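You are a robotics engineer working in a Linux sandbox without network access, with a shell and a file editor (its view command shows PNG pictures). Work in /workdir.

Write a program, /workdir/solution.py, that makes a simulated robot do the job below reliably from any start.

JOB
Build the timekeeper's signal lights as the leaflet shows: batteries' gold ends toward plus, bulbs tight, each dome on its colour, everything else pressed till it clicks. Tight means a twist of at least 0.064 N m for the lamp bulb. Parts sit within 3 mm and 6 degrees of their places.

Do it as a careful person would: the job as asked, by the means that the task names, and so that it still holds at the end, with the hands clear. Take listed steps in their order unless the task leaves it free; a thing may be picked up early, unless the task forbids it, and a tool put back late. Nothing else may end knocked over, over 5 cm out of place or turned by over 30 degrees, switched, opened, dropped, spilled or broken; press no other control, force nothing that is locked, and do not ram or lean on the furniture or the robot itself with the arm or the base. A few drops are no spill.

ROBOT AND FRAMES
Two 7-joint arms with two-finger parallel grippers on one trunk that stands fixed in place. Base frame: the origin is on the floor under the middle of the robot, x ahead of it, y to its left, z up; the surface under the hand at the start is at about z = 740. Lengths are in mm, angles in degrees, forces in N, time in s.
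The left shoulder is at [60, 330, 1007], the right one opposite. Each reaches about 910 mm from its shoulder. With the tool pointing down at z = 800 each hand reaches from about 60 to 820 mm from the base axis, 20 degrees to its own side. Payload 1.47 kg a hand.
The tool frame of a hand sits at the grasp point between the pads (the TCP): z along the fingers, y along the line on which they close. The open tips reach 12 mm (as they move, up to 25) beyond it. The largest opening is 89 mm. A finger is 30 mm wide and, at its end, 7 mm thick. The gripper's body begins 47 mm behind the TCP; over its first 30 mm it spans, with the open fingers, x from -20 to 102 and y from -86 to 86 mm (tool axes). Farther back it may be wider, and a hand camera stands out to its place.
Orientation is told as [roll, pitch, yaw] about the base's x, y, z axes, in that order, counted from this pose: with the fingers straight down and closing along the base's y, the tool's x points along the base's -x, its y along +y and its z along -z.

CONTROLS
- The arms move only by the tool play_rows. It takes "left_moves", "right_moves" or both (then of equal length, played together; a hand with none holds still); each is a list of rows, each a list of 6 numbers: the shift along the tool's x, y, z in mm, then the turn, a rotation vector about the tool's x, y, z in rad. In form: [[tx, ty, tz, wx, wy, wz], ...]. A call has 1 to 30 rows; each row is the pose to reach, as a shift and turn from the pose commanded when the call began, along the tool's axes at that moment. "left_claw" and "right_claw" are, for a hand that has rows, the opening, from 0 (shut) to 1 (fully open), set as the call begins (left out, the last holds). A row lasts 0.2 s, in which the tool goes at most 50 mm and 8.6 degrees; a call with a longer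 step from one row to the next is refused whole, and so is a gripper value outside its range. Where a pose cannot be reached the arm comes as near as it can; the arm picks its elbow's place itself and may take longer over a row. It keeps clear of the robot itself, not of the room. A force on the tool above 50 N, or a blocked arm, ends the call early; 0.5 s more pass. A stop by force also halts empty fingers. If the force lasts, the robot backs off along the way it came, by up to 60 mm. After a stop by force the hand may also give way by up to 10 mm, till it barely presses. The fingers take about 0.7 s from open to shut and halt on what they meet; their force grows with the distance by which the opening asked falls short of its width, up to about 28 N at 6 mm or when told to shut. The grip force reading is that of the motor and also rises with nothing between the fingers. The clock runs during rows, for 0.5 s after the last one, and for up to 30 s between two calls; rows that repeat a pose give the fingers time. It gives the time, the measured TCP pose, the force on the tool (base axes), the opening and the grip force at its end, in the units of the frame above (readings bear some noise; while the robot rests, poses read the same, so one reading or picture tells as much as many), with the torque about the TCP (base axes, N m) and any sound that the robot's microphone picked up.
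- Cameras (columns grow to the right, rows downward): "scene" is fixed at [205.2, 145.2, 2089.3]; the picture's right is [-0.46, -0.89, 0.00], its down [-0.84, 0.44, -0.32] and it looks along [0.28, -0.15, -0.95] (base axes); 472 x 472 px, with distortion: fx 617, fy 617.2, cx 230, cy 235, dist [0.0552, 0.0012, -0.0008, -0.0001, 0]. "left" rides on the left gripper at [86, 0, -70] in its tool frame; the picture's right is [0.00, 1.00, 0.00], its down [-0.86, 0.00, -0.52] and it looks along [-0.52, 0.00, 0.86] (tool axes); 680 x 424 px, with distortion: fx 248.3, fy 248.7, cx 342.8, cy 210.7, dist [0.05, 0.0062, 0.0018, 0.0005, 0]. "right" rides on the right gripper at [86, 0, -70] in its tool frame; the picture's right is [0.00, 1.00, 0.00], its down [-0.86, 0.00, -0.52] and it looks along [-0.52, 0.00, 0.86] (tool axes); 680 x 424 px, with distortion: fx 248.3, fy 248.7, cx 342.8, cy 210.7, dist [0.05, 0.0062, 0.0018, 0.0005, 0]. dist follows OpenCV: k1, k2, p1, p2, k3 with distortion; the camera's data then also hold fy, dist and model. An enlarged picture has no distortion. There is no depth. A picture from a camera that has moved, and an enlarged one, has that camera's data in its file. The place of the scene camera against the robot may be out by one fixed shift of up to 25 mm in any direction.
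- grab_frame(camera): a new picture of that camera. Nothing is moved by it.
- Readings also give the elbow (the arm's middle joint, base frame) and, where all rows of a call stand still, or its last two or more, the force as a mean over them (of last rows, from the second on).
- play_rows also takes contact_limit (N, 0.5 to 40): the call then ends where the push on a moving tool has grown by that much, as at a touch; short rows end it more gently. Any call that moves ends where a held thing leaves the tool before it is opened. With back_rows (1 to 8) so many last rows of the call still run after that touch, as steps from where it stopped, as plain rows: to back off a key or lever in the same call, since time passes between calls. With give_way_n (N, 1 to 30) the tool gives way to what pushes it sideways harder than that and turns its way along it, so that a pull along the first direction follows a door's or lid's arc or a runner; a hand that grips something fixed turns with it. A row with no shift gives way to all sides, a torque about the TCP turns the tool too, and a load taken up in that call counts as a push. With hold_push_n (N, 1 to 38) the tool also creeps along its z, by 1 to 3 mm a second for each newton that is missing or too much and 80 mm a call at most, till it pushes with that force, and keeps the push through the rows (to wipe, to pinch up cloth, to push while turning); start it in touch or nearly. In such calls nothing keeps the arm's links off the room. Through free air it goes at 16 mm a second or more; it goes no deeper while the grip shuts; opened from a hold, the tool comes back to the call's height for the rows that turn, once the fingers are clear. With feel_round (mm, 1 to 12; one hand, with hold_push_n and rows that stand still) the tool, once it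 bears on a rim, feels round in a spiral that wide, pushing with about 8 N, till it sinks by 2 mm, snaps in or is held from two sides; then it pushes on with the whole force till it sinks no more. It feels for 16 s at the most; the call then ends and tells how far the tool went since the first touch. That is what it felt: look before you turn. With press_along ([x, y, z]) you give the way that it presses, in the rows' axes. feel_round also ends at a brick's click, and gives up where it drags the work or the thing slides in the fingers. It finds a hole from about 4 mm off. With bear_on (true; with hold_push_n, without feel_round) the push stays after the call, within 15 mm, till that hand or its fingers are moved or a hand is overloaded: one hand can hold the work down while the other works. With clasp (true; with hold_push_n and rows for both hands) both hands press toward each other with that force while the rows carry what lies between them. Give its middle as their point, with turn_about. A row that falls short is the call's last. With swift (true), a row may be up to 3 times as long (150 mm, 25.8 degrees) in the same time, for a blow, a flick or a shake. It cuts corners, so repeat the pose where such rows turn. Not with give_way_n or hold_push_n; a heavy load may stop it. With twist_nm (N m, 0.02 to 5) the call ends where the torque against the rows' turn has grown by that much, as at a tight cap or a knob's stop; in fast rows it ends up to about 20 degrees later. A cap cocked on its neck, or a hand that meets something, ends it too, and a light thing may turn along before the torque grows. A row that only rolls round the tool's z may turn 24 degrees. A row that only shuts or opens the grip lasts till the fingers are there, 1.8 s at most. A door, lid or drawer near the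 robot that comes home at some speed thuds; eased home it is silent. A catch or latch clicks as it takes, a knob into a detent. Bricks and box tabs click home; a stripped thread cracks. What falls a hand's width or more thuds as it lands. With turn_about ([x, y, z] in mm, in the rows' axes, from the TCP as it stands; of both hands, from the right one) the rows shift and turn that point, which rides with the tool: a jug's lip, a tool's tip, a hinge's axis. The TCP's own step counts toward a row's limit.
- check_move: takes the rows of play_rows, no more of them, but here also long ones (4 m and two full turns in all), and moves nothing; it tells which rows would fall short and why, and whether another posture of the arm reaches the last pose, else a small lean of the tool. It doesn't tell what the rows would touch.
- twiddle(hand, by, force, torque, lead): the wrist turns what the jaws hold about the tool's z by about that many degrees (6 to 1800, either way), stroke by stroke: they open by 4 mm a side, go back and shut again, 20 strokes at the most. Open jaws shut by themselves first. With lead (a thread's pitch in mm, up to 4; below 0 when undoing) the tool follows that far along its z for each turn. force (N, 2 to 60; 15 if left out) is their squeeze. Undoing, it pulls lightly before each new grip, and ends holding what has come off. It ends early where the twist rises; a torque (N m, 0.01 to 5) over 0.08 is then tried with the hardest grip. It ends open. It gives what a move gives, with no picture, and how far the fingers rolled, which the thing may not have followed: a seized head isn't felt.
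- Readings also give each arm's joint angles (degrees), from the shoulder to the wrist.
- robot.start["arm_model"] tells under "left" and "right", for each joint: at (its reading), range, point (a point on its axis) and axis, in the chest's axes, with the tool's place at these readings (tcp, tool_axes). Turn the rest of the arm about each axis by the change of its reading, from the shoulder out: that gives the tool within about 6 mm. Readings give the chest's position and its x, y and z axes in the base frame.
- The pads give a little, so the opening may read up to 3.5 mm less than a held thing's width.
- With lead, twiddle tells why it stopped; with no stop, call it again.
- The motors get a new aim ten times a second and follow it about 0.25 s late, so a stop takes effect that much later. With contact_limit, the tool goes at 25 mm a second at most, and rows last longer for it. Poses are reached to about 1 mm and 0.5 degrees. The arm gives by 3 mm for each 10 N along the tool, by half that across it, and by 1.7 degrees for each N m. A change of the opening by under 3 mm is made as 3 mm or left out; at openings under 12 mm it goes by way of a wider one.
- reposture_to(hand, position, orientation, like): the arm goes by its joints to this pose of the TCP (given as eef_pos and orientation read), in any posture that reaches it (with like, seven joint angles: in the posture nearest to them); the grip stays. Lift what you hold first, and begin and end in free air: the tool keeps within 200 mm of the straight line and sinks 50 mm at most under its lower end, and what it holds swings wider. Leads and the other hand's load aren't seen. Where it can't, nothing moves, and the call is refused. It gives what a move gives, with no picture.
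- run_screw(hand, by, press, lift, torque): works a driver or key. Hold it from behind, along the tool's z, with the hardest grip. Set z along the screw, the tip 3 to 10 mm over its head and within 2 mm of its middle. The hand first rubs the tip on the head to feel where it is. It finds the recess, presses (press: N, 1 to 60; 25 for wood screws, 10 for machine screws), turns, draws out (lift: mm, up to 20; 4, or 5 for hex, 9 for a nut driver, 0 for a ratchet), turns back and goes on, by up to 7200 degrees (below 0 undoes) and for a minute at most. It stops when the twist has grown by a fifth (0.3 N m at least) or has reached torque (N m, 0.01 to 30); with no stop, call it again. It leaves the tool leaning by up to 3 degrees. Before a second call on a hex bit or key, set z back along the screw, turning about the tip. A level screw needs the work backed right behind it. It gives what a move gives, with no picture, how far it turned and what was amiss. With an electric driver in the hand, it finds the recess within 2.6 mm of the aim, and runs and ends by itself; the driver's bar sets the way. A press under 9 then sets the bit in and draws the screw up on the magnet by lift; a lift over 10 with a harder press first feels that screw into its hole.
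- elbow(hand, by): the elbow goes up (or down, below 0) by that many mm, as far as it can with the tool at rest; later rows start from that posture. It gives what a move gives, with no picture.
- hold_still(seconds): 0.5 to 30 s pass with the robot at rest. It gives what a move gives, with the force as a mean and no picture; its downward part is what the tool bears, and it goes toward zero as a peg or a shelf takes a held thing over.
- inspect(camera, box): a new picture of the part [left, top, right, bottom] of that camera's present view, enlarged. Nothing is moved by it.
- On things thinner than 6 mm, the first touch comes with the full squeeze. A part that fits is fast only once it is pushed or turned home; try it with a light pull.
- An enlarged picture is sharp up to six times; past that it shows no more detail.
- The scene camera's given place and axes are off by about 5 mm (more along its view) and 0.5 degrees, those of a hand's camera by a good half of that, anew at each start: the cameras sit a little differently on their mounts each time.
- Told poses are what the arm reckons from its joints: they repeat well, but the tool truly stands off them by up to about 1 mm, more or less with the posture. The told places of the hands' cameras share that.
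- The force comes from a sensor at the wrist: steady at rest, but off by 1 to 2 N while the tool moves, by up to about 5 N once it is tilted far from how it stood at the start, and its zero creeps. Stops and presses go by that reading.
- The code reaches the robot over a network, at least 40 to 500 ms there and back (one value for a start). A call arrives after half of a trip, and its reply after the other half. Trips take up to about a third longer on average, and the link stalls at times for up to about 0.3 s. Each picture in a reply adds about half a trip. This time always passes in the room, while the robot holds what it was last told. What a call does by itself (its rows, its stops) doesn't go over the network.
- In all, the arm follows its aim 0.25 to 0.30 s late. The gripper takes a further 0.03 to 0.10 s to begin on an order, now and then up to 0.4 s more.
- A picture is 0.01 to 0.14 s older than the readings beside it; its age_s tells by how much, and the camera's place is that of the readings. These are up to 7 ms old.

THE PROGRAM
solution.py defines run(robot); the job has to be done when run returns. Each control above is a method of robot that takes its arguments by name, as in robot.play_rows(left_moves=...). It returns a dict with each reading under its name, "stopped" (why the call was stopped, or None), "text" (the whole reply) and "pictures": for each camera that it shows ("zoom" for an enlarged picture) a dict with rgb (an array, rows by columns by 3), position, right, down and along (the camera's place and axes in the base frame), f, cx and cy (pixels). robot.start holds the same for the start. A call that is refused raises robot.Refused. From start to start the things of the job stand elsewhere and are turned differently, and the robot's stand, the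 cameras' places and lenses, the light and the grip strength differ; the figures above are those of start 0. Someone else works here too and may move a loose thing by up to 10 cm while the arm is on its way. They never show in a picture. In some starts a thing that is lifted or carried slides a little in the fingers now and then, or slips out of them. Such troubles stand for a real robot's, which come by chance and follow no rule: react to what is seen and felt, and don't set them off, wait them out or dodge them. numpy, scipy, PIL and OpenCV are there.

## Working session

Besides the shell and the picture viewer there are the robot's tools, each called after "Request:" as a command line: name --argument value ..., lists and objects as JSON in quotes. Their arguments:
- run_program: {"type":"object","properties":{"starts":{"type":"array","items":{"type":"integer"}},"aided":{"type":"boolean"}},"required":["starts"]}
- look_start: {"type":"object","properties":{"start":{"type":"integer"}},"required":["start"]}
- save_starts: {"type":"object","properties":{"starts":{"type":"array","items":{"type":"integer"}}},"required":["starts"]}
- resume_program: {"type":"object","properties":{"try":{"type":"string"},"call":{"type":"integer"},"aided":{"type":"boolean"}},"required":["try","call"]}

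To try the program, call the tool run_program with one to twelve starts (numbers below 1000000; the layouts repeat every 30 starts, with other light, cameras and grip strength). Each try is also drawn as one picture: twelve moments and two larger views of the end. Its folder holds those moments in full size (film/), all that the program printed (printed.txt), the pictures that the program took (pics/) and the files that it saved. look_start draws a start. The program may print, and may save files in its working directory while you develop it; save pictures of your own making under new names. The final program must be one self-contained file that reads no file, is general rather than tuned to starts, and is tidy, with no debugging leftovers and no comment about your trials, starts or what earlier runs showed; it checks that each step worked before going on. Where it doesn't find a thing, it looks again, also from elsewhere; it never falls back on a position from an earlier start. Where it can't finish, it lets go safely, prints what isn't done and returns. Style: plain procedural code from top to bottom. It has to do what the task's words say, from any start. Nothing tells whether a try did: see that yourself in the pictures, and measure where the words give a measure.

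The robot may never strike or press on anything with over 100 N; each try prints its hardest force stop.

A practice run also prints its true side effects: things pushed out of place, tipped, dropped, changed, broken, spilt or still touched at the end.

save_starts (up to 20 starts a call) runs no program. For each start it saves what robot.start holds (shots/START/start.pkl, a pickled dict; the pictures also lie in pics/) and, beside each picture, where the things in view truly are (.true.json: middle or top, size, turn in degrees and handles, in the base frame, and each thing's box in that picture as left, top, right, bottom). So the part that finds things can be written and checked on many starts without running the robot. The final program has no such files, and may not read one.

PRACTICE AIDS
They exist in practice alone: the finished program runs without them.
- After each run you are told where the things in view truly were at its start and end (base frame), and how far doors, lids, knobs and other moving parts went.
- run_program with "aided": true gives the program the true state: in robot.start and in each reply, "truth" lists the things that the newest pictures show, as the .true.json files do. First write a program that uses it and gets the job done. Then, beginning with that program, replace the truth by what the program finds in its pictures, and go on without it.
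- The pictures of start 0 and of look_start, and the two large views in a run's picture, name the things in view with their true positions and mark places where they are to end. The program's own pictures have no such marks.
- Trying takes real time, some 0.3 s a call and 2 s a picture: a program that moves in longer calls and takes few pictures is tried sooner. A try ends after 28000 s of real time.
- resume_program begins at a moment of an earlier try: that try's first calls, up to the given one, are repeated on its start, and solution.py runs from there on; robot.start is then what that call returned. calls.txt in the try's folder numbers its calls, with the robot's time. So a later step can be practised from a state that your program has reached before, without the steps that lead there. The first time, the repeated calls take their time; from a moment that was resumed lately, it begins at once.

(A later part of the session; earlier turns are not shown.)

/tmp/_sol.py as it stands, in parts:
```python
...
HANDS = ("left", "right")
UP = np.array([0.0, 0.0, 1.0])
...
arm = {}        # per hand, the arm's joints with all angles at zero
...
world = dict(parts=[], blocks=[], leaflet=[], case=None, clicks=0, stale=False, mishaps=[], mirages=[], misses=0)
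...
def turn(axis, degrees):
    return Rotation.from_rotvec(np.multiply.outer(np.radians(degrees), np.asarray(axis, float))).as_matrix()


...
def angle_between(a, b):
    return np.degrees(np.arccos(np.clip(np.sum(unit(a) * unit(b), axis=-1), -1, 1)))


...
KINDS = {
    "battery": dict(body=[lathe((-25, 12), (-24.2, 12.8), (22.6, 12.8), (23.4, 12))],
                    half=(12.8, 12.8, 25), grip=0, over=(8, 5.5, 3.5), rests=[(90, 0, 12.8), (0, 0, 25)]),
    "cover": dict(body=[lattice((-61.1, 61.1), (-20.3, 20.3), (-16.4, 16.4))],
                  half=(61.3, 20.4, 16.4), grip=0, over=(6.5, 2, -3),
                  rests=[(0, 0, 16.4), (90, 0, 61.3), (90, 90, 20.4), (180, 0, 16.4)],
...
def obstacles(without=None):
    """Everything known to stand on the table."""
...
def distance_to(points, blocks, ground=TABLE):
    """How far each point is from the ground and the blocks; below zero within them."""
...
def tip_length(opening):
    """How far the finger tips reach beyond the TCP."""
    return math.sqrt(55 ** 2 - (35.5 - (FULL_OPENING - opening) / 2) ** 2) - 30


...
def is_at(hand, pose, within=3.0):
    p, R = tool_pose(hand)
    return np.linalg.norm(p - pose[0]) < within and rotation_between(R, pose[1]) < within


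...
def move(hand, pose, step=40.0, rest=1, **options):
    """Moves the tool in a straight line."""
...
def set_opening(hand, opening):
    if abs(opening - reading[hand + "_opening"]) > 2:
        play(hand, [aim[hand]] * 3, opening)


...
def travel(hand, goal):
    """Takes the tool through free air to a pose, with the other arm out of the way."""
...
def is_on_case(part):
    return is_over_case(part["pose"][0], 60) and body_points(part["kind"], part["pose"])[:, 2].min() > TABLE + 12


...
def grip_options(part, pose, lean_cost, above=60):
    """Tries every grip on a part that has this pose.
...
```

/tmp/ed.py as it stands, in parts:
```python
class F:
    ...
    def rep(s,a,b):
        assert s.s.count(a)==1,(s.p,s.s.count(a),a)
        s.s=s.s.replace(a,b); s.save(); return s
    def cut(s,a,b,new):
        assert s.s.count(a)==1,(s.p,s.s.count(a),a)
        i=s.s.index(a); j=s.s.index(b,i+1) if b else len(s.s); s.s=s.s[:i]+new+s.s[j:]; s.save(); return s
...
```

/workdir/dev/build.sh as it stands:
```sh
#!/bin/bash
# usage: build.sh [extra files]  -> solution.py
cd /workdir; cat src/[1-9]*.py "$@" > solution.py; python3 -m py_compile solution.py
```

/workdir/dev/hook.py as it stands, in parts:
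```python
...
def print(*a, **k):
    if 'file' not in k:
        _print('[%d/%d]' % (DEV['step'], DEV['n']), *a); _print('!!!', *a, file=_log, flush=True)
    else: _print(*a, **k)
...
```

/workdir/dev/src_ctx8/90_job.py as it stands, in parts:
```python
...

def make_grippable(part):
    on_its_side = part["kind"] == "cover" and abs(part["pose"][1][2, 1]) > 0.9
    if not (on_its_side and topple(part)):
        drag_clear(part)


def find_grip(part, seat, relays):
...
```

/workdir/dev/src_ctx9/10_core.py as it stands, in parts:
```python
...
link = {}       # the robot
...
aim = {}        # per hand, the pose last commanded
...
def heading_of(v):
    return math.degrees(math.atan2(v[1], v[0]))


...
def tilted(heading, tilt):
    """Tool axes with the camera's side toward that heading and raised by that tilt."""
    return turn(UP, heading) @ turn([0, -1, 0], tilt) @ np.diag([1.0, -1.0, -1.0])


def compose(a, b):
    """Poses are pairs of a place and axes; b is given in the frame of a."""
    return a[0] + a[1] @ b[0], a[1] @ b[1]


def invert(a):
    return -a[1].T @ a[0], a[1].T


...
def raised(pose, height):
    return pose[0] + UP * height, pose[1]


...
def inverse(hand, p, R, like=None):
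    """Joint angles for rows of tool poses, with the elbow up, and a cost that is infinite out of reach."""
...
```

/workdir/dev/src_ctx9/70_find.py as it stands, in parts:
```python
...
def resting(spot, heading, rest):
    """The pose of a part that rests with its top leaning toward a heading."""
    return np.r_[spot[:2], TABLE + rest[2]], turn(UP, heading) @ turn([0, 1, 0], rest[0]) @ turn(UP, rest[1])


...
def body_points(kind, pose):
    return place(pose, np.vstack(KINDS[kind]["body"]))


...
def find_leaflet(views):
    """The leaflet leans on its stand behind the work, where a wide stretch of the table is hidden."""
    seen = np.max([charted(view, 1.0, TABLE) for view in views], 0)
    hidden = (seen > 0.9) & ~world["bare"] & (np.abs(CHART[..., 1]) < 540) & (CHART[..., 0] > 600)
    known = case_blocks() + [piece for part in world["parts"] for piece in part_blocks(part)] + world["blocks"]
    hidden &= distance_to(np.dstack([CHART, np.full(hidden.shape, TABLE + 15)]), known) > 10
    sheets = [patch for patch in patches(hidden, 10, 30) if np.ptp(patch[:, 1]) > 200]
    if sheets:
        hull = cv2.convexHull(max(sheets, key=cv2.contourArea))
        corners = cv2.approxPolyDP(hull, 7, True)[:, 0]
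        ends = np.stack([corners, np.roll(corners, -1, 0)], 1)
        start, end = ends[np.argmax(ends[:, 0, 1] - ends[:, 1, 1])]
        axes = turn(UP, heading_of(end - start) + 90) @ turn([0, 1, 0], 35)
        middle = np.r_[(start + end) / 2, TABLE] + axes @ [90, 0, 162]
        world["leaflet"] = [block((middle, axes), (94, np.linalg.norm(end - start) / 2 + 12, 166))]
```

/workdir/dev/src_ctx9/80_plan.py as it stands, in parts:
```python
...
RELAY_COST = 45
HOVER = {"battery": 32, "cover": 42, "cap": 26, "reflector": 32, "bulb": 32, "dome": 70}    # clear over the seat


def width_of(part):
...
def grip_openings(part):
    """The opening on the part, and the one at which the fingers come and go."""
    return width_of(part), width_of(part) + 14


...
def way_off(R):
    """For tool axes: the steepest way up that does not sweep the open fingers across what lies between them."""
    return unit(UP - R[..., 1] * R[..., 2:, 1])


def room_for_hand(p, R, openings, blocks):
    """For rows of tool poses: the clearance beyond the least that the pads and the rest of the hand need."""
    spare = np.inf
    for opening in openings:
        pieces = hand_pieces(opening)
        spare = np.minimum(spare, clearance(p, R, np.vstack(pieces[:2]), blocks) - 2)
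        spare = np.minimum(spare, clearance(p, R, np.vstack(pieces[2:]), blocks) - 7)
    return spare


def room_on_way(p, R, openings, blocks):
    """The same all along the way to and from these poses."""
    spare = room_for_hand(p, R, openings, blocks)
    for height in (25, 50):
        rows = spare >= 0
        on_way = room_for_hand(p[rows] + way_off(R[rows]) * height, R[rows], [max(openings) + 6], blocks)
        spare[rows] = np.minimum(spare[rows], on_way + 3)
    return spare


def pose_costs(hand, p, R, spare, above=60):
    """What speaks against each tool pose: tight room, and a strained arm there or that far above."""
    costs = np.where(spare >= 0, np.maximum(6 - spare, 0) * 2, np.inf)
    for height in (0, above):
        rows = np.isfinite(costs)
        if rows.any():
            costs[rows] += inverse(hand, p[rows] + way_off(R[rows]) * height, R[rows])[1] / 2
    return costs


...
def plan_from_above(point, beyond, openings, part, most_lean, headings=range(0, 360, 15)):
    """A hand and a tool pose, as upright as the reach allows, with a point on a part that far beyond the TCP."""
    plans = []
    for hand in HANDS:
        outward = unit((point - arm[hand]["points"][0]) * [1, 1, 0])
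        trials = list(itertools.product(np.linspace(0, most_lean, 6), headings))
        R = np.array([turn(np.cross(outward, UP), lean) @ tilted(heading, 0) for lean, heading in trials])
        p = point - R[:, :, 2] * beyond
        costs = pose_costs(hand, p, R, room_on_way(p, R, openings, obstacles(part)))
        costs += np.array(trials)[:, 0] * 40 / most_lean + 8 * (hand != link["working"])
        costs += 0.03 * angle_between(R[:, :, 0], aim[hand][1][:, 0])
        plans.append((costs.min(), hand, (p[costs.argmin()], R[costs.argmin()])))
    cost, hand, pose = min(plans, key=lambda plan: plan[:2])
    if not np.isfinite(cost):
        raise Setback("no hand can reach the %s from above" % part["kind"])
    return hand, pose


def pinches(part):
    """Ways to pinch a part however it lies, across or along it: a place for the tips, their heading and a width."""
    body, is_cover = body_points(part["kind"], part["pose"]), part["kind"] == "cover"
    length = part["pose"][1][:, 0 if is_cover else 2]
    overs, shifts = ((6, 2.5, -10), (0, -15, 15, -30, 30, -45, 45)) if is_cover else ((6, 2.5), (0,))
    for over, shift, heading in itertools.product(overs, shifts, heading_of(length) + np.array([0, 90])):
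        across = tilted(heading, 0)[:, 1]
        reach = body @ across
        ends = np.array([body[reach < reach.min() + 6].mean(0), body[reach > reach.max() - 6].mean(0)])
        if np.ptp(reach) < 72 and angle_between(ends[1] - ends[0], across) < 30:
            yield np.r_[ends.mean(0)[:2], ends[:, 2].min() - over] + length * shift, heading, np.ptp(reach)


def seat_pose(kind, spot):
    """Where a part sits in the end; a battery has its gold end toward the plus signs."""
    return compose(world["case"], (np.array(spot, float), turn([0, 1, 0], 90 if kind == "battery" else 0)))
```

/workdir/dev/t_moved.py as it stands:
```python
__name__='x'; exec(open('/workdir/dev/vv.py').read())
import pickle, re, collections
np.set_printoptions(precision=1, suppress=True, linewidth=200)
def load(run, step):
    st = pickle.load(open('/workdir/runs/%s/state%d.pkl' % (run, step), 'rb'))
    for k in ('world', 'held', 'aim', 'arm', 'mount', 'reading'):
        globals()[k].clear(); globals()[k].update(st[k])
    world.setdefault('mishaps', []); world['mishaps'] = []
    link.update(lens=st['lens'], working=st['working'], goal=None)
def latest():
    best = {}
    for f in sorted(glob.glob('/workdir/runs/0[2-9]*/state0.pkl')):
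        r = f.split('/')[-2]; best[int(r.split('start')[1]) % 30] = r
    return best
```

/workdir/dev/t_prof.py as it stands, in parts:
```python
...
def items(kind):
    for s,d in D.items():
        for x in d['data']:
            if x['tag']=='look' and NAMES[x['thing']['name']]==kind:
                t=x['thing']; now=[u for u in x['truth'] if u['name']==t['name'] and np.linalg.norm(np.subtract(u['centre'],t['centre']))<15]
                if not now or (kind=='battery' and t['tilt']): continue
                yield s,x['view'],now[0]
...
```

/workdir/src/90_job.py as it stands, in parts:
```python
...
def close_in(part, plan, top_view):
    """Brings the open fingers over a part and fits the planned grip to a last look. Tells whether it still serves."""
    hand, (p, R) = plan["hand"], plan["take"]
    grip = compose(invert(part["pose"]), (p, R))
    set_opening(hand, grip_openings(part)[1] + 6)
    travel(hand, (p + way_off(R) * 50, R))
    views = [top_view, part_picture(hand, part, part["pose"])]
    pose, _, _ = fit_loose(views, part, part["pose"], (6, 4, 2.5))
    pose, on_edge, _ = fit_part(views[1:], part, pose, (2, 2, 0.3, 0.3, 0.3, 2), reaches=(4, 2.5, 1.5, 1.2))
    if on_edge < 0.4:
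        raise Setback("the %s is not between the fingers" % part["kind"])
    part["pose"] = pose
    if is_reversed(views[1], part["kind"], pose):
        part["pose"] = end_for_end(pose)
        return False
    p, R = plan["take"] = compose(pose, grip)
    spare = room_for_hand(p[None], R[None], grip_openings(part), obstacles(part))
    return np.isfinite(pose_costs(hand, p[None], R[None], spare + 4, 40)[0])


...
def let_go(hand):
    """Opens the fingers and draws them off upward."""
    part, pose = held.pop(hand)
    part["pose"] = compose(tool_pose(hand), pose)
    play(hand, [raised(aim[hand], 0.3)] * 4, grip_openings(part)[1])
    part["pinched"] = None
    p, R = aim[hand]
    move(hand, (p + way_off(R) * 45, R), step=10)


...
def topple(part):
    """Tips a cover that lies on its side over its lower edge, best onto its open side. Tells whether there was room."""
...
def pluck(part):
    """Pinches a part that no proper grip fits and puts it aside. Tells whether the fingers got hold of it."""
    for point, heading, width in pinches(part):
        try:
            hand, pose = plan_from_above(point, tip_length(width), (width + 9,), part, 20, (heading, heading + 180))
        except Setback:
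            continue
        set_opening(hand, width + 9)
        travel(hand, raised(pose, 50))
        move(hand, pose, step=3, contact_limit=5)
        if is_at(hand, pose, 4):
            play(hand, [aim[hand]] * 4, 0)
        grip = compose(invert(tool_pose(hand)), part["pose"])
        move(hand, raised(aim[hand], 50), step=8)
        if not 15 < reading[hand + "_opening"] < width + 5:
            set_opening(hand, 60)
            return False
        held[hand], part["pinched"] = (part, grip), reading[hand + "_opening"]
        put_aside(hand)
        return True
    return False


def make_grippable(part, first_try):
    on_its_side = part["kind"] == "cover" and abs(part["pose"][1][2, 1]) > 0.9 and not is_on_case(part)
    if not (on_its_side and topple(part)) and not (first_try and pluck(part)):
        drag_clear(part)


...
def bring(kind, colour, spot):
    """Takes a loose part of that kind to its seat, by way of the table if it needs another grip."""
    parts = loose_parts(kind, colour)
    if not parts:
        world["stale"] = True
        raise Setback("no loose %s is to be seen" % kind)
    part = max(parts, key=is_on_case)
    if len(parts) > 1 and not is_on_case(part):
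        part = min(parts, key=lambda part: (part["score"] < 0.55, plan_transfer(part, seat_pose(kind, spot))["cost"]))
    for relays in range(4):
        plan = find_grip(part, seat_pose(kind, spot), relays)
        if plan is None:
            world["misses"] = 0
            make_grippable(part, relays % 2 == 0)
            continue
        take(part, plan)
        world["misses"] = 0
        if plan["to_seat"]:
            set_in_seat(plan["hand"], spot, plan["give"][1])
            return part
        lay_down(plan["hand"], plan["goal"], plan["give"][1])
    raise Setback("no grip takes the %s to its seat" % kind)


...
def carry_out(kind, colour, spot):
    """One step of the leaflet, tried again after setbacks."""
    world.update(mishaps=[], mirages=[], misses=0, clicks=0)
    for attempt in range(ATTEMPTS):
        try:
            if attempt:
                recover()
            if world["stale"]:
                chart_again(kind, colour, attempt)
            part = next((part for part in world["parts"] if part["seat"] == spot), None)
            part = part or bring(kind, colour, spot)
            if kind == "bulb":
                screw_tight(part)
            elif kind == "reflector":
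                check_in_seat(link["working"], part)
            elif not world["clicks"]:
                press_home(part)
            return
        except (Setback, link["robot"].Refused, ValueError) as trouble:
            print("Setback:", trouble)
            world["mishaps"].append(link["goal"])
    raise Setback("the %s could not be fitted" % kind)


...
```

```bash
cd /workdir; sed -i 's|np.linalg.norm(end - start) / 2 + 12, 166|np.linalg.norm(end - start) / 2 + 6, 166|' src/70_find.py; cat > /tmp/t3.py <<'EOF'
exec(open('/workdir/dev/t_moved.py').read())
rng = np.random.default_rng(int(sys.argv[1])); t0 = time.time(); out = []
for lay, run in sorted(latest().items()):
    if lay % 2 != int(sys.argv[1]) % 2: continue
    load(run, 0)
    if world['leaflet']: world['leaflet'][0][2][1] -= 6
    parts = list(world['parts'])
    order = {k: i for i, k in enumerate(KINDS)}
    for part in parts:
        # parts of earlier kinds have gone
        world['parts'] = [p for p in parts if order[p['kind']] >= order[part['kind']]]
        for trial in range(3):
            for _ in range(50):
                d = turn(UP, rng.uniform(0, 360))[0] * rng.uniform(50, 100) * (trial > 0)
                pose = part['pose'][0] + d, part['pose'][1]
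                if trial == 0 or distance_to(body_points(part['kind'], pose), obstacles(part), 0).min() > 8: break
            o = grip_options(part, pose, 0.3)
            c = min(v[0].min() for v in o.values())
            far = min(np.linalg.norm((pose[0] - arm[h]['points'][0])[:2]) for h in HANDS)
            out.append((run, part['kind'], trial, pose, c, far))
            if not np.isfinite(c):
                print(run, part['kind'], trial, pose[0], 'far %.0f' % far, 'axis', pose[1][:, 0 if part['kind'] == 'cover' else 2], 'gap %.0f' % distance_to(body_points(part['kind'], pose), obstacles(part), 0).min(), flush=True)
pickle.dump(out, open('/tmp/moved%s.pkl' % sys.argv[1], 'wb'))
print(len(out), time.time() - t0)
EOF
export OMP_NUM_THREADS=1 OPENBLAS_NUM_THREADS=1; (timeout 560 python3 /tmp/t3.py 0 > /tmp/o0.txt 2>&1 & timeout 560 python3 /tmp/t3.py 1 > /tmp/o1.txt 2>&1; wait); cat /tmp/o0.txt /tmp/o1.txt
```

```text
038_start2012 dome 1 [721.9  79.  766.8] far 708 axis [-1.   0.1  0. ] gap -21
038_start2012 dome 2 [646.6 151.5 766.8] far 613 axis [-1.   0.1  0. ] gap -19
038_start2014 bulb 0 [455.5 -95.8 751.6] far 460 axis [ 0.1 -1.   0.2] gap 17
038_start2018 battery 2 [499.2  70.1 752.8] far 510 axis [-1.   0.2 -0. ] gap 10
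038_start2018 bulb 1 [791.5 -96.8 751.6] far 768 axis [-0.8 -0.5  0.2] gap 8
Traceback (most recent call last):
  File "/tmp/t3.py", line 6, in <module>
    if world['leaflet']: world['leaflet'][0][2][1] -= 6
       ~~~~~^^^^^^^^^^^
KeyError: 'leaflet'
038_start2015 bulb 1 [ 465.1 -154.3  751.6] far 442 axis [0.3 0.9 0.2] gap 12
038_start2015 bulb 1 [ 749.9 -113.2  751.6] far 723 axis [ 0.9 -0.4  0.2] gap 19
038_start2015 bulb 2 [ 688.3 -108.8  751.6] far 666 axis [ 0.9 -0.4  0.2] gap 14
038_start2017 bulb 2 [ 740.8 -250.9  751.6] far 685 axis [0.6 0.8 0.2] gap 12
038_start2019 reflector 2 [781. -19. 748.] far 785 axis [-0.  0.  1.] gap 9
038_start2019 bulb 0 [825.2 -74.8 751.6] far 807 axis [-0.4  0.9  0.2] gap 31
038_start2019 bulb 1 [ 871.2 -129.1  751.6] far 836 axis [-0.4  0.9  0.2] gap 18
038_start2019 bulb 2 [817.6 -18.8 751.6] far 819 axis [-0.4  0.9  0.2] gap 55
038_start2019 bulb 1 [475.  149.5 751.6] far 453 axis [ 0.8 -0.5  0.2] gap 9
038_start2019 bulb 2 [454.9 155.3 751.6] far 432 axis [ 0.8 -0.5  0.2] gap 13
038_start2019 dome 0 [917.7 340.7 766.8] far 858 axis [ 1.   0.1 -0. ] gap 16
038_start2019 dome 1 [981.5 412.1 766.8] far 925 axis [ 1.   0.1 -0. ] gap 740
035_start43 battery 2 [691.3 197.6 752.8] far 645 axis [-0.8 -0.6  0. ] gap 12
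035_start45 cover 2 [625.6 210.5 756.4] far 578 axis [-1.   0.1  0. ] gap 21
Traceback (most recent call last):
  File "/tmp/t3.py", line 6, in <module>
    if world['leaflet']: world['leaflet'][0][2][1] -= 6
       ~~~~~^^^^^^^^^^^
KeyError: 'leaflet'
```

```bash
cd /workdir; grep -n "/ 2 + 6, 166" src/70_find.py; cat > /tmp/t4.py <<'EOF'
exec(open('/workdir/dev/t_moved.py').read())
load('038_start2019', 12)
part = [p for p in world['parts'] if not p['seat']][0]
half = world['leaflet'][0][2][1]
for margin in (12, 6, 3, 0):
    world['leaflet'][0][2][1] = half - 12 + margin
    for x, y, h in ((914, 339, 6), (915.7, 340.6, 6), (917.7, 340.7, 6), (914, 337, 6), (917, 337, 4)):
        pose = resting(np.array([x, y]), h, KINDS['dome']['rests'][0])
        o = grip_options(part, pose, 0.3)['left']
        ok = np.isfinite(o[0])
        print(margin, x, y, [(int(a), int(b), int(c)) for a, b, c in zip(angle_between(o[2][ok][:, :, 2], -UP), o[0][ok], o[1][ok][:, 0])])
EOF
python3 /tmp/t4.py; grep -l "915\.\|914\.\|916\." runs/0*_start{9,39}/log.txt 2>/dev/null | head; grep -h "PLAN dome \[91" runs/0*/log.txt | cut -c1-140
```

```text
280:        world["leaflet"] = [block((middle, axes), (94, np.linalg.norm(end - start) / 2 + 6, 166))]
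12 914 339 []
12 915.7 340.6 []
12 917.7 340.7 []
12 914 337 []
12 917 337 []
6 914 339 []
6 915.7 340.6 []
6 917.7 340.7 []
6 914 337 []
6 917 337 []
3 914 339 [(46, 43, 901), (46, 48, 905)]
3 915.7 340.6 [(46, 44, 902), (46, 48, 907), (60, 41, 903)]
3 917.7 340.7 [(46, 49, 909), (61, 54, 905)]
3 914 337 []
3 917 337 []
0 914 339 [(45, 45, 901), (46, 45, 908), (45, 30, 901), (46, 45, 905), (45, 35, 896), (61, 48, 905), (60, 34, 898), (60, 38, 902), (60, 40, 895)]
0 915.7 340.6 [(46, 41, 905), (46, 41, 910), (46, 40, 902), (46, 43, 907), (45, 36, 898), (61, 45, 906), (61, 47, 899), (60, 41, 903)]
0 917.7 340.7 [(46, 41, 907), (46, 41, 912), (46, 42, 904), (46, 43, 909), (61, 45, 908), (61, 46, 901), (61, 48, 905)]
0 914 337 [(46, 42, 901), (46, 47, 905)]
0 917 337 [(46, 44, 904), (46, 49, 908)]
runs/020_start9/log.txt
runs/034_start39/log.txt
  PLAN dome [915.7 340.6 767.1] cost inf left to_seat True lean 105/165 [706.    2.3 811.5]
  PLAN dome [910.9 342.5 766.9] cost inf left to_seat True lean 105/165 [706.    2.3 811.5]
  PLAN dome [910.7 331.4 767. ] cost inf left to_seat True lean 105/165 [706.    2.3 811.5]
```

```bash
cd /workdir; python3 dev/vv.py 038 2 2019:484 2019:516 2011:130 2011:134
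```

```text
(no output)
```

View /tmp/m.png

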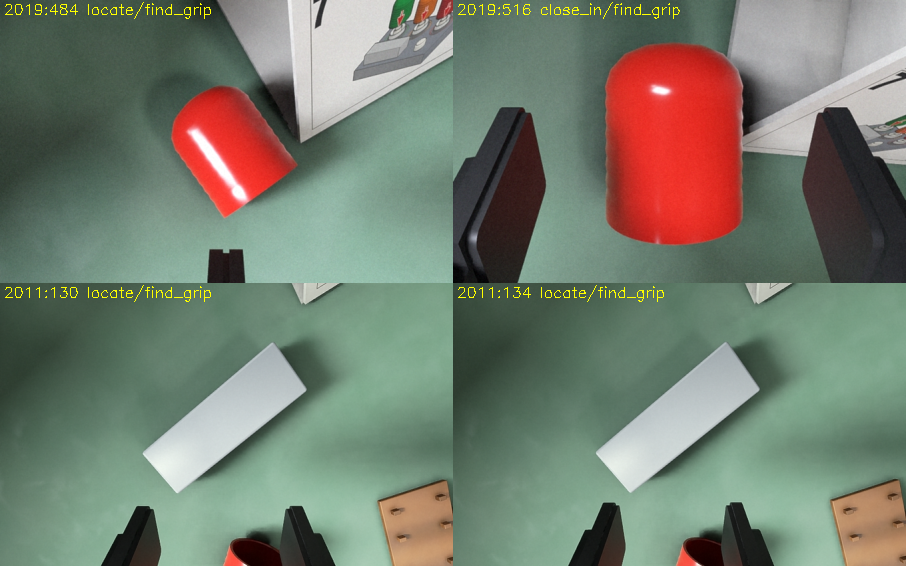

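```bash
cd /workdir; python3 - <<'EOF'
exec(open('/workdir/dev/ed.py').read())
f = F('src/80_plan.py')
f.rep('''def room_for_hand(''', '''def backed_off(pose, distance):
    return pose[0] + way_off(pose[1]) * distance, pose[1]


def room_for_hand(''')
f.rep('''        on_way = room_for_hand(p[rows] + way_off(R[rows]) * height, R[rows], [max(openings) + 6], blocks)
''', '''        on_way = room_for_hand(*backed_off((p[rows], R[rows]), height), [max(openings) + 6], blocks)
''')
f.rep('''inverse(hand, p[rows] + way_off(R[rows]) * height, R[rows])[1] / 2''', '''inverse(hand, *backed_off((p[rows], R[rows]), height))[1] / 2''')
f.rep('''        costs += np.array(trials)[:, 0] * 40 / most_lean + 8 * (hand != link["working"])
''', '''        costs[np.isinf(inverse(hand, p + UP * 50, R)[1])] = np.inf
        costs += np.array(trials)[:, 0] * 40 / most_lean + 8 * (hand != link["working"])
''')
f.cut('''def pinches(part):''', '''def seat_pose(''', '''def pinches(part):
    """Ways to pinch a part however it lies, across or along it: a place for the tips, their heading and a width."""
    kind, body = part["kind"], body_points(part["kind"], part["pose"])
    length = part["pose"][1][:, 0 if kind == "cover" else 2]
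    overs = (6, 2.5, -10) if kind == "cover" else (6, 2.5)
    for over, shift, side in itertools.product(overs, PINCH_SHIFTS.get(kind, [0]), (0, 90)):
        heading = heading_of(length) + side
        across = tilted(heading, 0)[:, 1]
        reach = body @ across
        ends = np.array([body[reach < reach.min() + 6].mean(0), body[reach > reach.max() - 6].mean(0)])
        if np.ptp(reach) < 72 and angle_between(ends[1] - ends[0], across) < 30 and not (side and shift):
            yield np.r_[ends.mean(0)[:2], ends[:, 2].min() - over] + length * shift, heading, np.ptp(reach)


''')
f.rep('''# clear over the seat
''', '''# clear over the seat
PINCH_SHIFTS = {"cover": (0, -15, 15, -30, 30, -45, 45), "dome": (0, -12, -24), "battery": (0, -14, 14)}
''')
f = F('src/90_job.py')
f.rep('''    hand, (p, R) = plan["hand"], plan["take"]
    grip = compose(invert(part["pose"]), (p, R))
    set_opening(hand, grip_openings(part)[1] + 6)
    travel(hand, (p + way_off(R) * 50, R))
''', '''    hand, grip = plan["hand"], compose(invert(part["pose"]), plan["take"])
    set_opening(hand, grip_openings(part)[1] + 6)
    travel(hand, backed_off(plan["take"], 50))
''')
f.rep('''    hand, (p, R) = plan["hand"], plan["take"]
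    move(hand, (p + way_off(R) * 40, R), opening=grip_openings(part)[1], rest=2)
    stopped = move(hand, (p, R), step=4, contact_limit=6)
    if not is_at(hand, (p, R), 2.5 if stopped else 5):
''', '''    hand, pose = plan["hand"], plan["take"]
    move(hand, backed_off(pose, 40), opening=grip_openings(part)[1], rest=2)
    stopped = move(hand, pose, step=4, contact_limit=6)
    if not is_at(hand, pose, 2.5 if stopped else 5):
''')
f.rep('''    p, R = aim[hand]
    move(hand, (p + way_off(R) * 45, R), step=10)
''', '''    move(hand, backed_off(aim[hand], 45), step=10)
''')
f.rep('''    for point, heading, width in pinches(part):
        try:
            hand, pose = plan_from_above(point, tip_length(width), (width + 9,), part, 20, (heading, heading + 180))
        except Setback:
            continue
        set_opening(hand, width + 9)
        travel(hand, raised(pose, 50))
''', '''    for lean, (point, heading, width) in itertools.product((20, 50), pinches(part)):
        try:
            hand, pose = plan_from_above(point, tip_length(width), (width + 9,), part, lean, (heading, heading + 180))
        except Setback:
            continue
        if abs(pose[1][2, 1]) > 0.52:
            continue
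        set_opening(hand, width + 9)
        travel(hand, backed_off(pose, 50))
''')
f.rep('''def make_grippable(part, first_try):
    on_its_side = part["kind"] == "cover" and abs(part["pose"][1][2, 1]) > 0.9 and not is_on_case(part)
    if not (on_its_side and topple(part)) and not (first_try and pluck(part)):
''', '''def make_grippable(part):
    """Tips a part over, or else plucks and drags it by turns."""
    world.update(misses=0, nudges=world["nudges"] + 1)
    on_its_side = part["kind"] == "cover" and abs(part["pose"][1][2, 1]) > 0.9 and not is_on_case(part)
    if not (on_its_side and topple(part)) and not (world["nudges"] % 2 and pluck(part)):
''')
f.rep('''            world["misses"] = 0
            make_grippable(part, relays % 2 == 0)
''', '''            make_grippable(part)
''')
f.rep('''mirages=[], misses=0, clicks=0)''', '''mirages=[], misses=0, nudges=0, clicks=0)''')
EOF
grep -n "way_off" src/*.py; grep -n "^world" src/10_core.py
cat > /tmp/t5.py <<'EOF'
exec(open('/workdir/dev/t_moved.py').read())
def pluck_plan(part):
    for lean, (point, heading, width) in itertools.product((20, 50), pinches(part)):
        try: hand, pose = plan_from_above(point, tip_length(width), (width + 9,), part, lean, (heading, heading + 180))
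        except Setback: continue
        if abs(pose[1][2, 1]) > 0.52: continue
        return hand, 'off', point - part['pose'][0], 'w %.0f lean %.0f bank %.0f' % (width, angle_between(pose[1][:, 2], -UP), math.degrees(math.asin(pose[1][2, 1])))
load('038_start2019', 12)
part = [p for p in world['parts'] if not p['seat']][0]
world['leaflet'][0][2][1] -= 6
for x, y, h in ((914, 339, 6), (915.7, 340.6, 6), (917.7, 340.7, 6), (914, 337, 6), (917, 337, 4), (930, 345, 6), (940, 380, 6), (900, 400, 90)):
    part['pose'] = resting(np.array([x, y]), h, KINDS['dome']['rests'][0]); t = time.time()
    print(x, y, pluck_plan(part), '%.1fs' % (time.time() - t))
load('038_start2011', 2)
part = [p for p in world['parts'] if p['kind'] == 'cover'][0]
for x, y, h in ((801, 291, -81), (820, 300, -90), (850, 300, -90), (870, 330, -90), (890, 330, -90), (870, 330, -60), (890, 330, -45), (930, 330, 0)):
    part['pose'] = resting(np.array([x, y]), h, KINDS['cover']['rests'][0]); t = time.time()
    print(x, y, h, min(v[0].min() for v in grip_options(part, part['pose'], .3).values()), pluck_plan(part), '%.1fs' % (time.time() - t))
EOF
python3 /tmp/t5.py
```

```text
src/80_plan.py:31:def way_off(R):
src/80_plan.py:37:    return pose[0] + way_off(pose[1]) * distance, pose[1]
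33:world = dict(parts=[], blocks=[], leaflet=[], case=None, clicks=0, stale=False, mishaps=[], mirages=[], misses=0)
914 339 ('left', 'off', array([-11.9,  -1.2,  -6. ]), 'w 54 lean 40 bank 4') 0.4s
915.7 340.6 ('left', 'off', array([-11.9,  -1.2,  -6. ]), 'w 54 lean 30 bank 3') 0.3s
917.7 340.7 ('left', 'off', array([-11.9,  -1.2,  -6. ]), 'w 54 lean 40 bank 3') 0.3s
914 337 ('left', 'off', array([-11.9,  -1.2,  -6. ]), 'w 54 lean 40 bank 4') 0.4s
917 337 ('left', 'off', array([-11.9,  -0.8,  -6. ]), 'w 54 lean 50 bank 3') 0.4s
930 345 ('left', 'off', array([-11.9,  -1.2,  -6. ]), 'w 54 lean 50 bank 4') 0.3s
940 380 ('left', 'off', array([ 0.1,  0. , -6. ]), 'w 54 lean 50 bank 2') 0.4s
900 400 ('left', 'off', array([ 0. ,  0.1, -6. ]), 'w 54 lean 30 bank -30') 0.4s
801 291 -81 inf ('left', 'off', array([ 0.,  0., -6.]), 'w 41 lean 8 bank -8') 0.1s
820 300 -90 inf ('left', 'off', array([ 0.,  0., -6.]), 'w 41 lean 12 bank -12') 0.1s
850 300 -90 inf ('left', 'off', array([ 0.,  0., -6.]), 'w 41 lean 16 bank -16') 0.1s
870 330 -90 inf ('left', 'off', array([ 0. ,  0. , -2.5]), 'w 41 lean 20 bank -20') 0.4s
890 330 -90 inf ('left', 'off', array([ 0.,  0., 10.]), 'w 41 lean 30 bank -30') 1.6s
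870 330 -60 inf ('left', 'off', array([ 0. ,  0. , -2.5]), 'w 41 lean 20 bank -17') 0.4s
890 330 -45 23.86063796724448 ('left', 'off', array([-21.2,  21.2,  -2.5]), 'w 41 lean 20 bank -14') 0.5s
930 330 0 19.671471199605534 ('left', 'off', array([-30.,   0.,  -6.]), 'w 41 lean 30 bank 0') 1.1s
```

```bash
cd /workdir; sed -i 's/mishaps=\[\], mirages=\[\], misses=0)$/mishaps=[], mirages=[])/' src/10_core.py; grep -n "^world" src/10_core.py; echo "RESUME=('038_start2011', 2, 4)" > /tmp/x_res.py; dev/build.sh dev/hook.py /tmp/x_res.py; awk 'length>120' src/*.py; sed -n 115,119p runs/038_start2011/calls.txt | cut -c1-150
```

```text
33:world = dict(parts=[], blocks=[], leaflet=[], case=None, clicks=0, stale=False, mishaps=[], mirages=[])
115 213.9 s play_rows
116 216.1 s play_rows
117 217.6 s play_rows
118 219.1 s reposture_to
119 219.1 s inspect
```

Request:
resume_program --try "038_start2011" --call 117 --aided true

```text
start 2011: the program ran to its end; ended at 396 s after 100 calls; force stops 0; side effects: none; picture: runs/039_start2011/film.png
truly, at the start (base frame, mm): signal case middle [593.0, -37.0, 769.0], turned 176.0 degrees; lamp reflector middle [506.0, -322.0, 748.0], turned 177.0 degrees; lamp reflector middle [354.0, -168.0, 748.0], turned 118.0 degrees; lamp reflector middle [573.0, -413.0, 748.0], turned 38.0 degrees; thick battery middle [657.0, 126.0, 755.0], turned -72.0 degrees; thick battery middle [393.0, -2.0, 753.0], turned -27.0 degrees; battery cover middle [781.0, 193.0, 756.0], turned -81.0 degrees; lamp bulb middle [423.0, -329.0, 752.0], turned -61.0 degrees; lamp bulb middle [487.0, -170.0, 752.0], turned -40.0 degrees; lamp bulb middle [629.0, -281.0, 752.0], turned -156.0 degrees; green dome middle [792.0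, 19.0, 767.0], turned -10.0 degrees; amber dome middle [789.0, -289.0, 767.0], turned 44.0 degrees; red dome middle [669.0, 342.0, 767.0], turned -47.0 degrees; button cap middle [461.0, 178.0, 750.0], turned 120.0 degrees; bulb holder middle [633.0, -207.0, 750.0], turned -90.0 degrees; battery rest middle [609.0, 186.0, 745.0], turned -101.0 degrees
truly, at the end (base frame, mm): signal case middle [593.0, -37.0, 769.0], turned 176.0 degrees; lamp reflector middle [506.0, -322.0, 748.0], turned 177.0 degrees; lamp reflector middle [354.0, -168.0, 748.0], turned 118.0 degrees; lamp reflector middle [573.0, -413.0, 748.0], turned 38.0 degrees; thick battery middle [619.0, 5.0, 793.0], turned 176.0 degrees; thick battery middle [673.0, 1.0, 793.0], turned 176.0 degrees; battery cover middle [646.0, 3.0, 795.0], turned -4.0 degrees; lamp bulb middle [423.0, -329.0, 752.0], turned -61.0 degrees; lamp bulb middle [487.0, -170.0, 752.0], turned -40.0 degrees; lamp bulb middle [629.0, -281.0, 752.0], turned -156.0 degrees; green dome middle [792.0, 19.0, 767.0], turned -10.0 degrees; amber dome middle [789.0, -289.0, 767.0], turned 44.0 degrees; red dome middle [669.0, 342.0, 767.0], turned -47.0 degrees; button cap middle [521.0, 12.0, 792.0], turned -4.0 degrees; battery rest middle [609.0, 186.0, 745.0], turned -101.0 degrees; bulb holder middle [633.0, -207.0, 750.0], turned -90.0 degrees
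[2/123] Setback: the cover is not between the fingers
[2/141] pluck cover True
[3/217] end clock 396 real 477
```

```bash
cd /workdir; sed -n '/pluck/,/PLAN/p' runs/039_start2011/log.txt | grep -v "    fit" | cut -c1-200 | head -24; echo "RESUME=('038_start2019', 12, 13)" > /tmp/x_res.py; dev/build.sh dev/hook.py /tmp/x_res.py
```

```text
  #129 239s pluck/set_opening play l [751. 321. 862.] F[ 0.1 -0.2 -0.1] op 50.0   J-5,38,5,85,10,40,-39
  #130 242s pluck/travel repo l [778.4 291.6 859.9] F[ 0.5 -0.2  0.2] op 50.0   J3,51,-1,60,1,60,101
  #131 244s pluck/travel repo l [792.  290.7 824.5] F[ 0.3 -0.3  0.3] op 50.0   J3,58,-1,54,1,59,101
  #132 246s pluck/travel play l [791.8 290.7 822.8] F[ 0.  -0.2  0.2] op 50.0   J3,58,-1,54,1,59,101
  #133 250s make_grippable/pluck play l [798.3 291.4 773.2] F[ 0.4 -0.3  0. ] op 50.0 {'contact_limit': 5}  J3,64,-1,51,1,56,100
  #134 251s make_grippable/pluck play l [798.2 291.4 773.4] F[ 0.4 -0.3  0.3] op 43.7   J3,64,-1,51,1,56,100
  #135 254s make_grippable/pluck play l [798.4 291.7 823.8] F[ 0.2 -0.2 -0.2] op 43.7   J3,60,-1,49,2,61,100
  #136 255s put_aside/travel repo l [785.4 292.3 858.6] F[0.1 0.  0. ] op 43.7   J4,54,-2,56,2,61,100
  #137 261s put_aside/travel repo l [352.2 117.8 860. ] F[ 0.4 -0.1 -0.5] op 42.0   J32,-5,4,141,-2,52,-95
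  #138 262s put_aside/travel repo l [352.2 117.6 813.2] F[ 0.4  0.  -0.1] op 42.0   J32,0,5,143,-4,43,-94
  #139 266s put_aside/set_down play l [352.4 117.8 775.8] F[0.  0.  0.9] op 42.0 {'contact_limit': 4} ['stopped in row 19 (left hand): the force on the tool changed by as much as was asked; the comman
  #140 268s set_down/let_go play l [352.4 117.7 775.9] F[ 0.4 -0.2  0.3] op 58.0   J32,6,5,144,-5,36,-93
  #141 269s set_down/let_go play l [357.  112.8 820.7] F[ 0.6 -0.1 -0.1] op 58.0   J31,0,5,141,-4,45,-94
!!! pluck cover True
  #142 270s go_to_view/travel repo l [357.3 112.5 860.8] F[0.5 0.  0.2] op 58.0   J31,-4,5,139,-2,52,-95
  #143 272s go_to_view/travel repo l [379.2 170.7 862.8] F[-0.2 -0.2 -0.2] op 58.0   J24,-9,-7,145,23,49,-118
  PLAN cover [351.7 119.8 756.1] cost 10 right to_seat True lean 0/0 [646.4   3.6 795. ]
```

Request:
resume_program --try "038_start2019" --call 482 --aided true

```text
start 2019: the program ran to its end; ended at 1239 s after 61 calls; force stops 0; side effects: none; picture: runs/040_start2019/film.png
truly, at the start (base frame, mm): signal case middle [673.0, 83.0, 769.0], turned -90.0 degrees; lamp reflector middle [555.0, -49.0, 748.0], turned 83.0 degrees; lamp reflector middle [811.0, 22.0, 748.0], turned 80.0 degrees; lamp reflector middle [639.0, -276.0, 748.0], turned 150.0 degrees; thick battery middle [598.0, 473.0, 753.0], turned 123.0 degrees; thick battery middle [512.0, 249.0, 753.0], turned 161.0 degrees; battery cover middle [665.0, 378.0, 756.0], turned 20.0 degrees; lamp bulb middle [529.0, 141.0, 752.0], turned 145.0 degrees; lamp bulb middle [822.0, -77.0, 752.0], turned -68.0 degrees; lamp bulb middle [488.0, -157.0, 752.0], turned -157.0 degrees; green dome middle [454.0, 85.0, 767.0], turned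 86.0 degrees; amber dome middle [751.0, -244.0, 767.0], turned 166.0 degrees; red dome middle [914.0, 339.0, 767.0], turned -174.0 degrees; button cap middle [752.0, 302.0, 750.0], turned -5.0 degrees; bulb holder middle [683.0, -107.0, 750.0], turned -90.0 degrees; battery rest middle [648.0, 278.0, 745.0], turned -90.0 degrees
truly, at the end (base frame, mm): signal case middle [672.0, 83.0, 769.0], turned -91.0 degrees; lamp reflector middle [707.0, 164.0, 786.0], turned -51.0 degrees; lamp reflector middle [707.0, 82.0, 786.0], turned -177.0 degrees; thick battery middle [629.0, 160.0, 793.0], turned -91.0 degrees; thick battery middle [628.0, 106.0, 793.0], turned -91.0 degrees; battery cover middle [628.0, 133.0, 795.0], turned -90.0 degrees; lamp bulb middle [705.0, 0.0, 809.0], turned -80.0 degrees; lamp bulb middle [706.0, 82.0, 809.0], turned -132.0 degrees; lamp bulb middle [707.0, 164.0, 809.0], turned 160.0 degrees; green dome middle [707.0, 164.0, 812.0], turned 74.0 degrees; amber dome middle [706.0, 82.0, 812.0], turned -113.0 degrees; red dome middle [705.0, 0.0, 812.0], turned -126.0 degrees; button cap middle [627.0, 8.0, 792.0], turned -51.0 degrees; bulb holder middle [683.0, -107.0, 750.0], turned -90.0 degrees; leaflet middle [992.0, 83.0, 873.0], turned -90.0 degrees; battery rest middle [648.0, 278.0, 745.0], turned -90.0 degrees
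[12/498] pluck dome True
[12/543] end clock 1239 real 1556
```

```bash
cd /workdir; cp -r src dev/src_ctx9b; dev/build.sh dev/hook.py; grep -c RESUME solution.py; tail -3 solution.py; awk 'length>120' src/*.py
```

```text
3
        for step in STEPS[RESUME[1]:RESUME[2]]: carry_out(*step)
    else: _run(robot)
    print('end clock %.0f real %.0f' % (DEV['clock'], time.time() - DEV['t0']))
```

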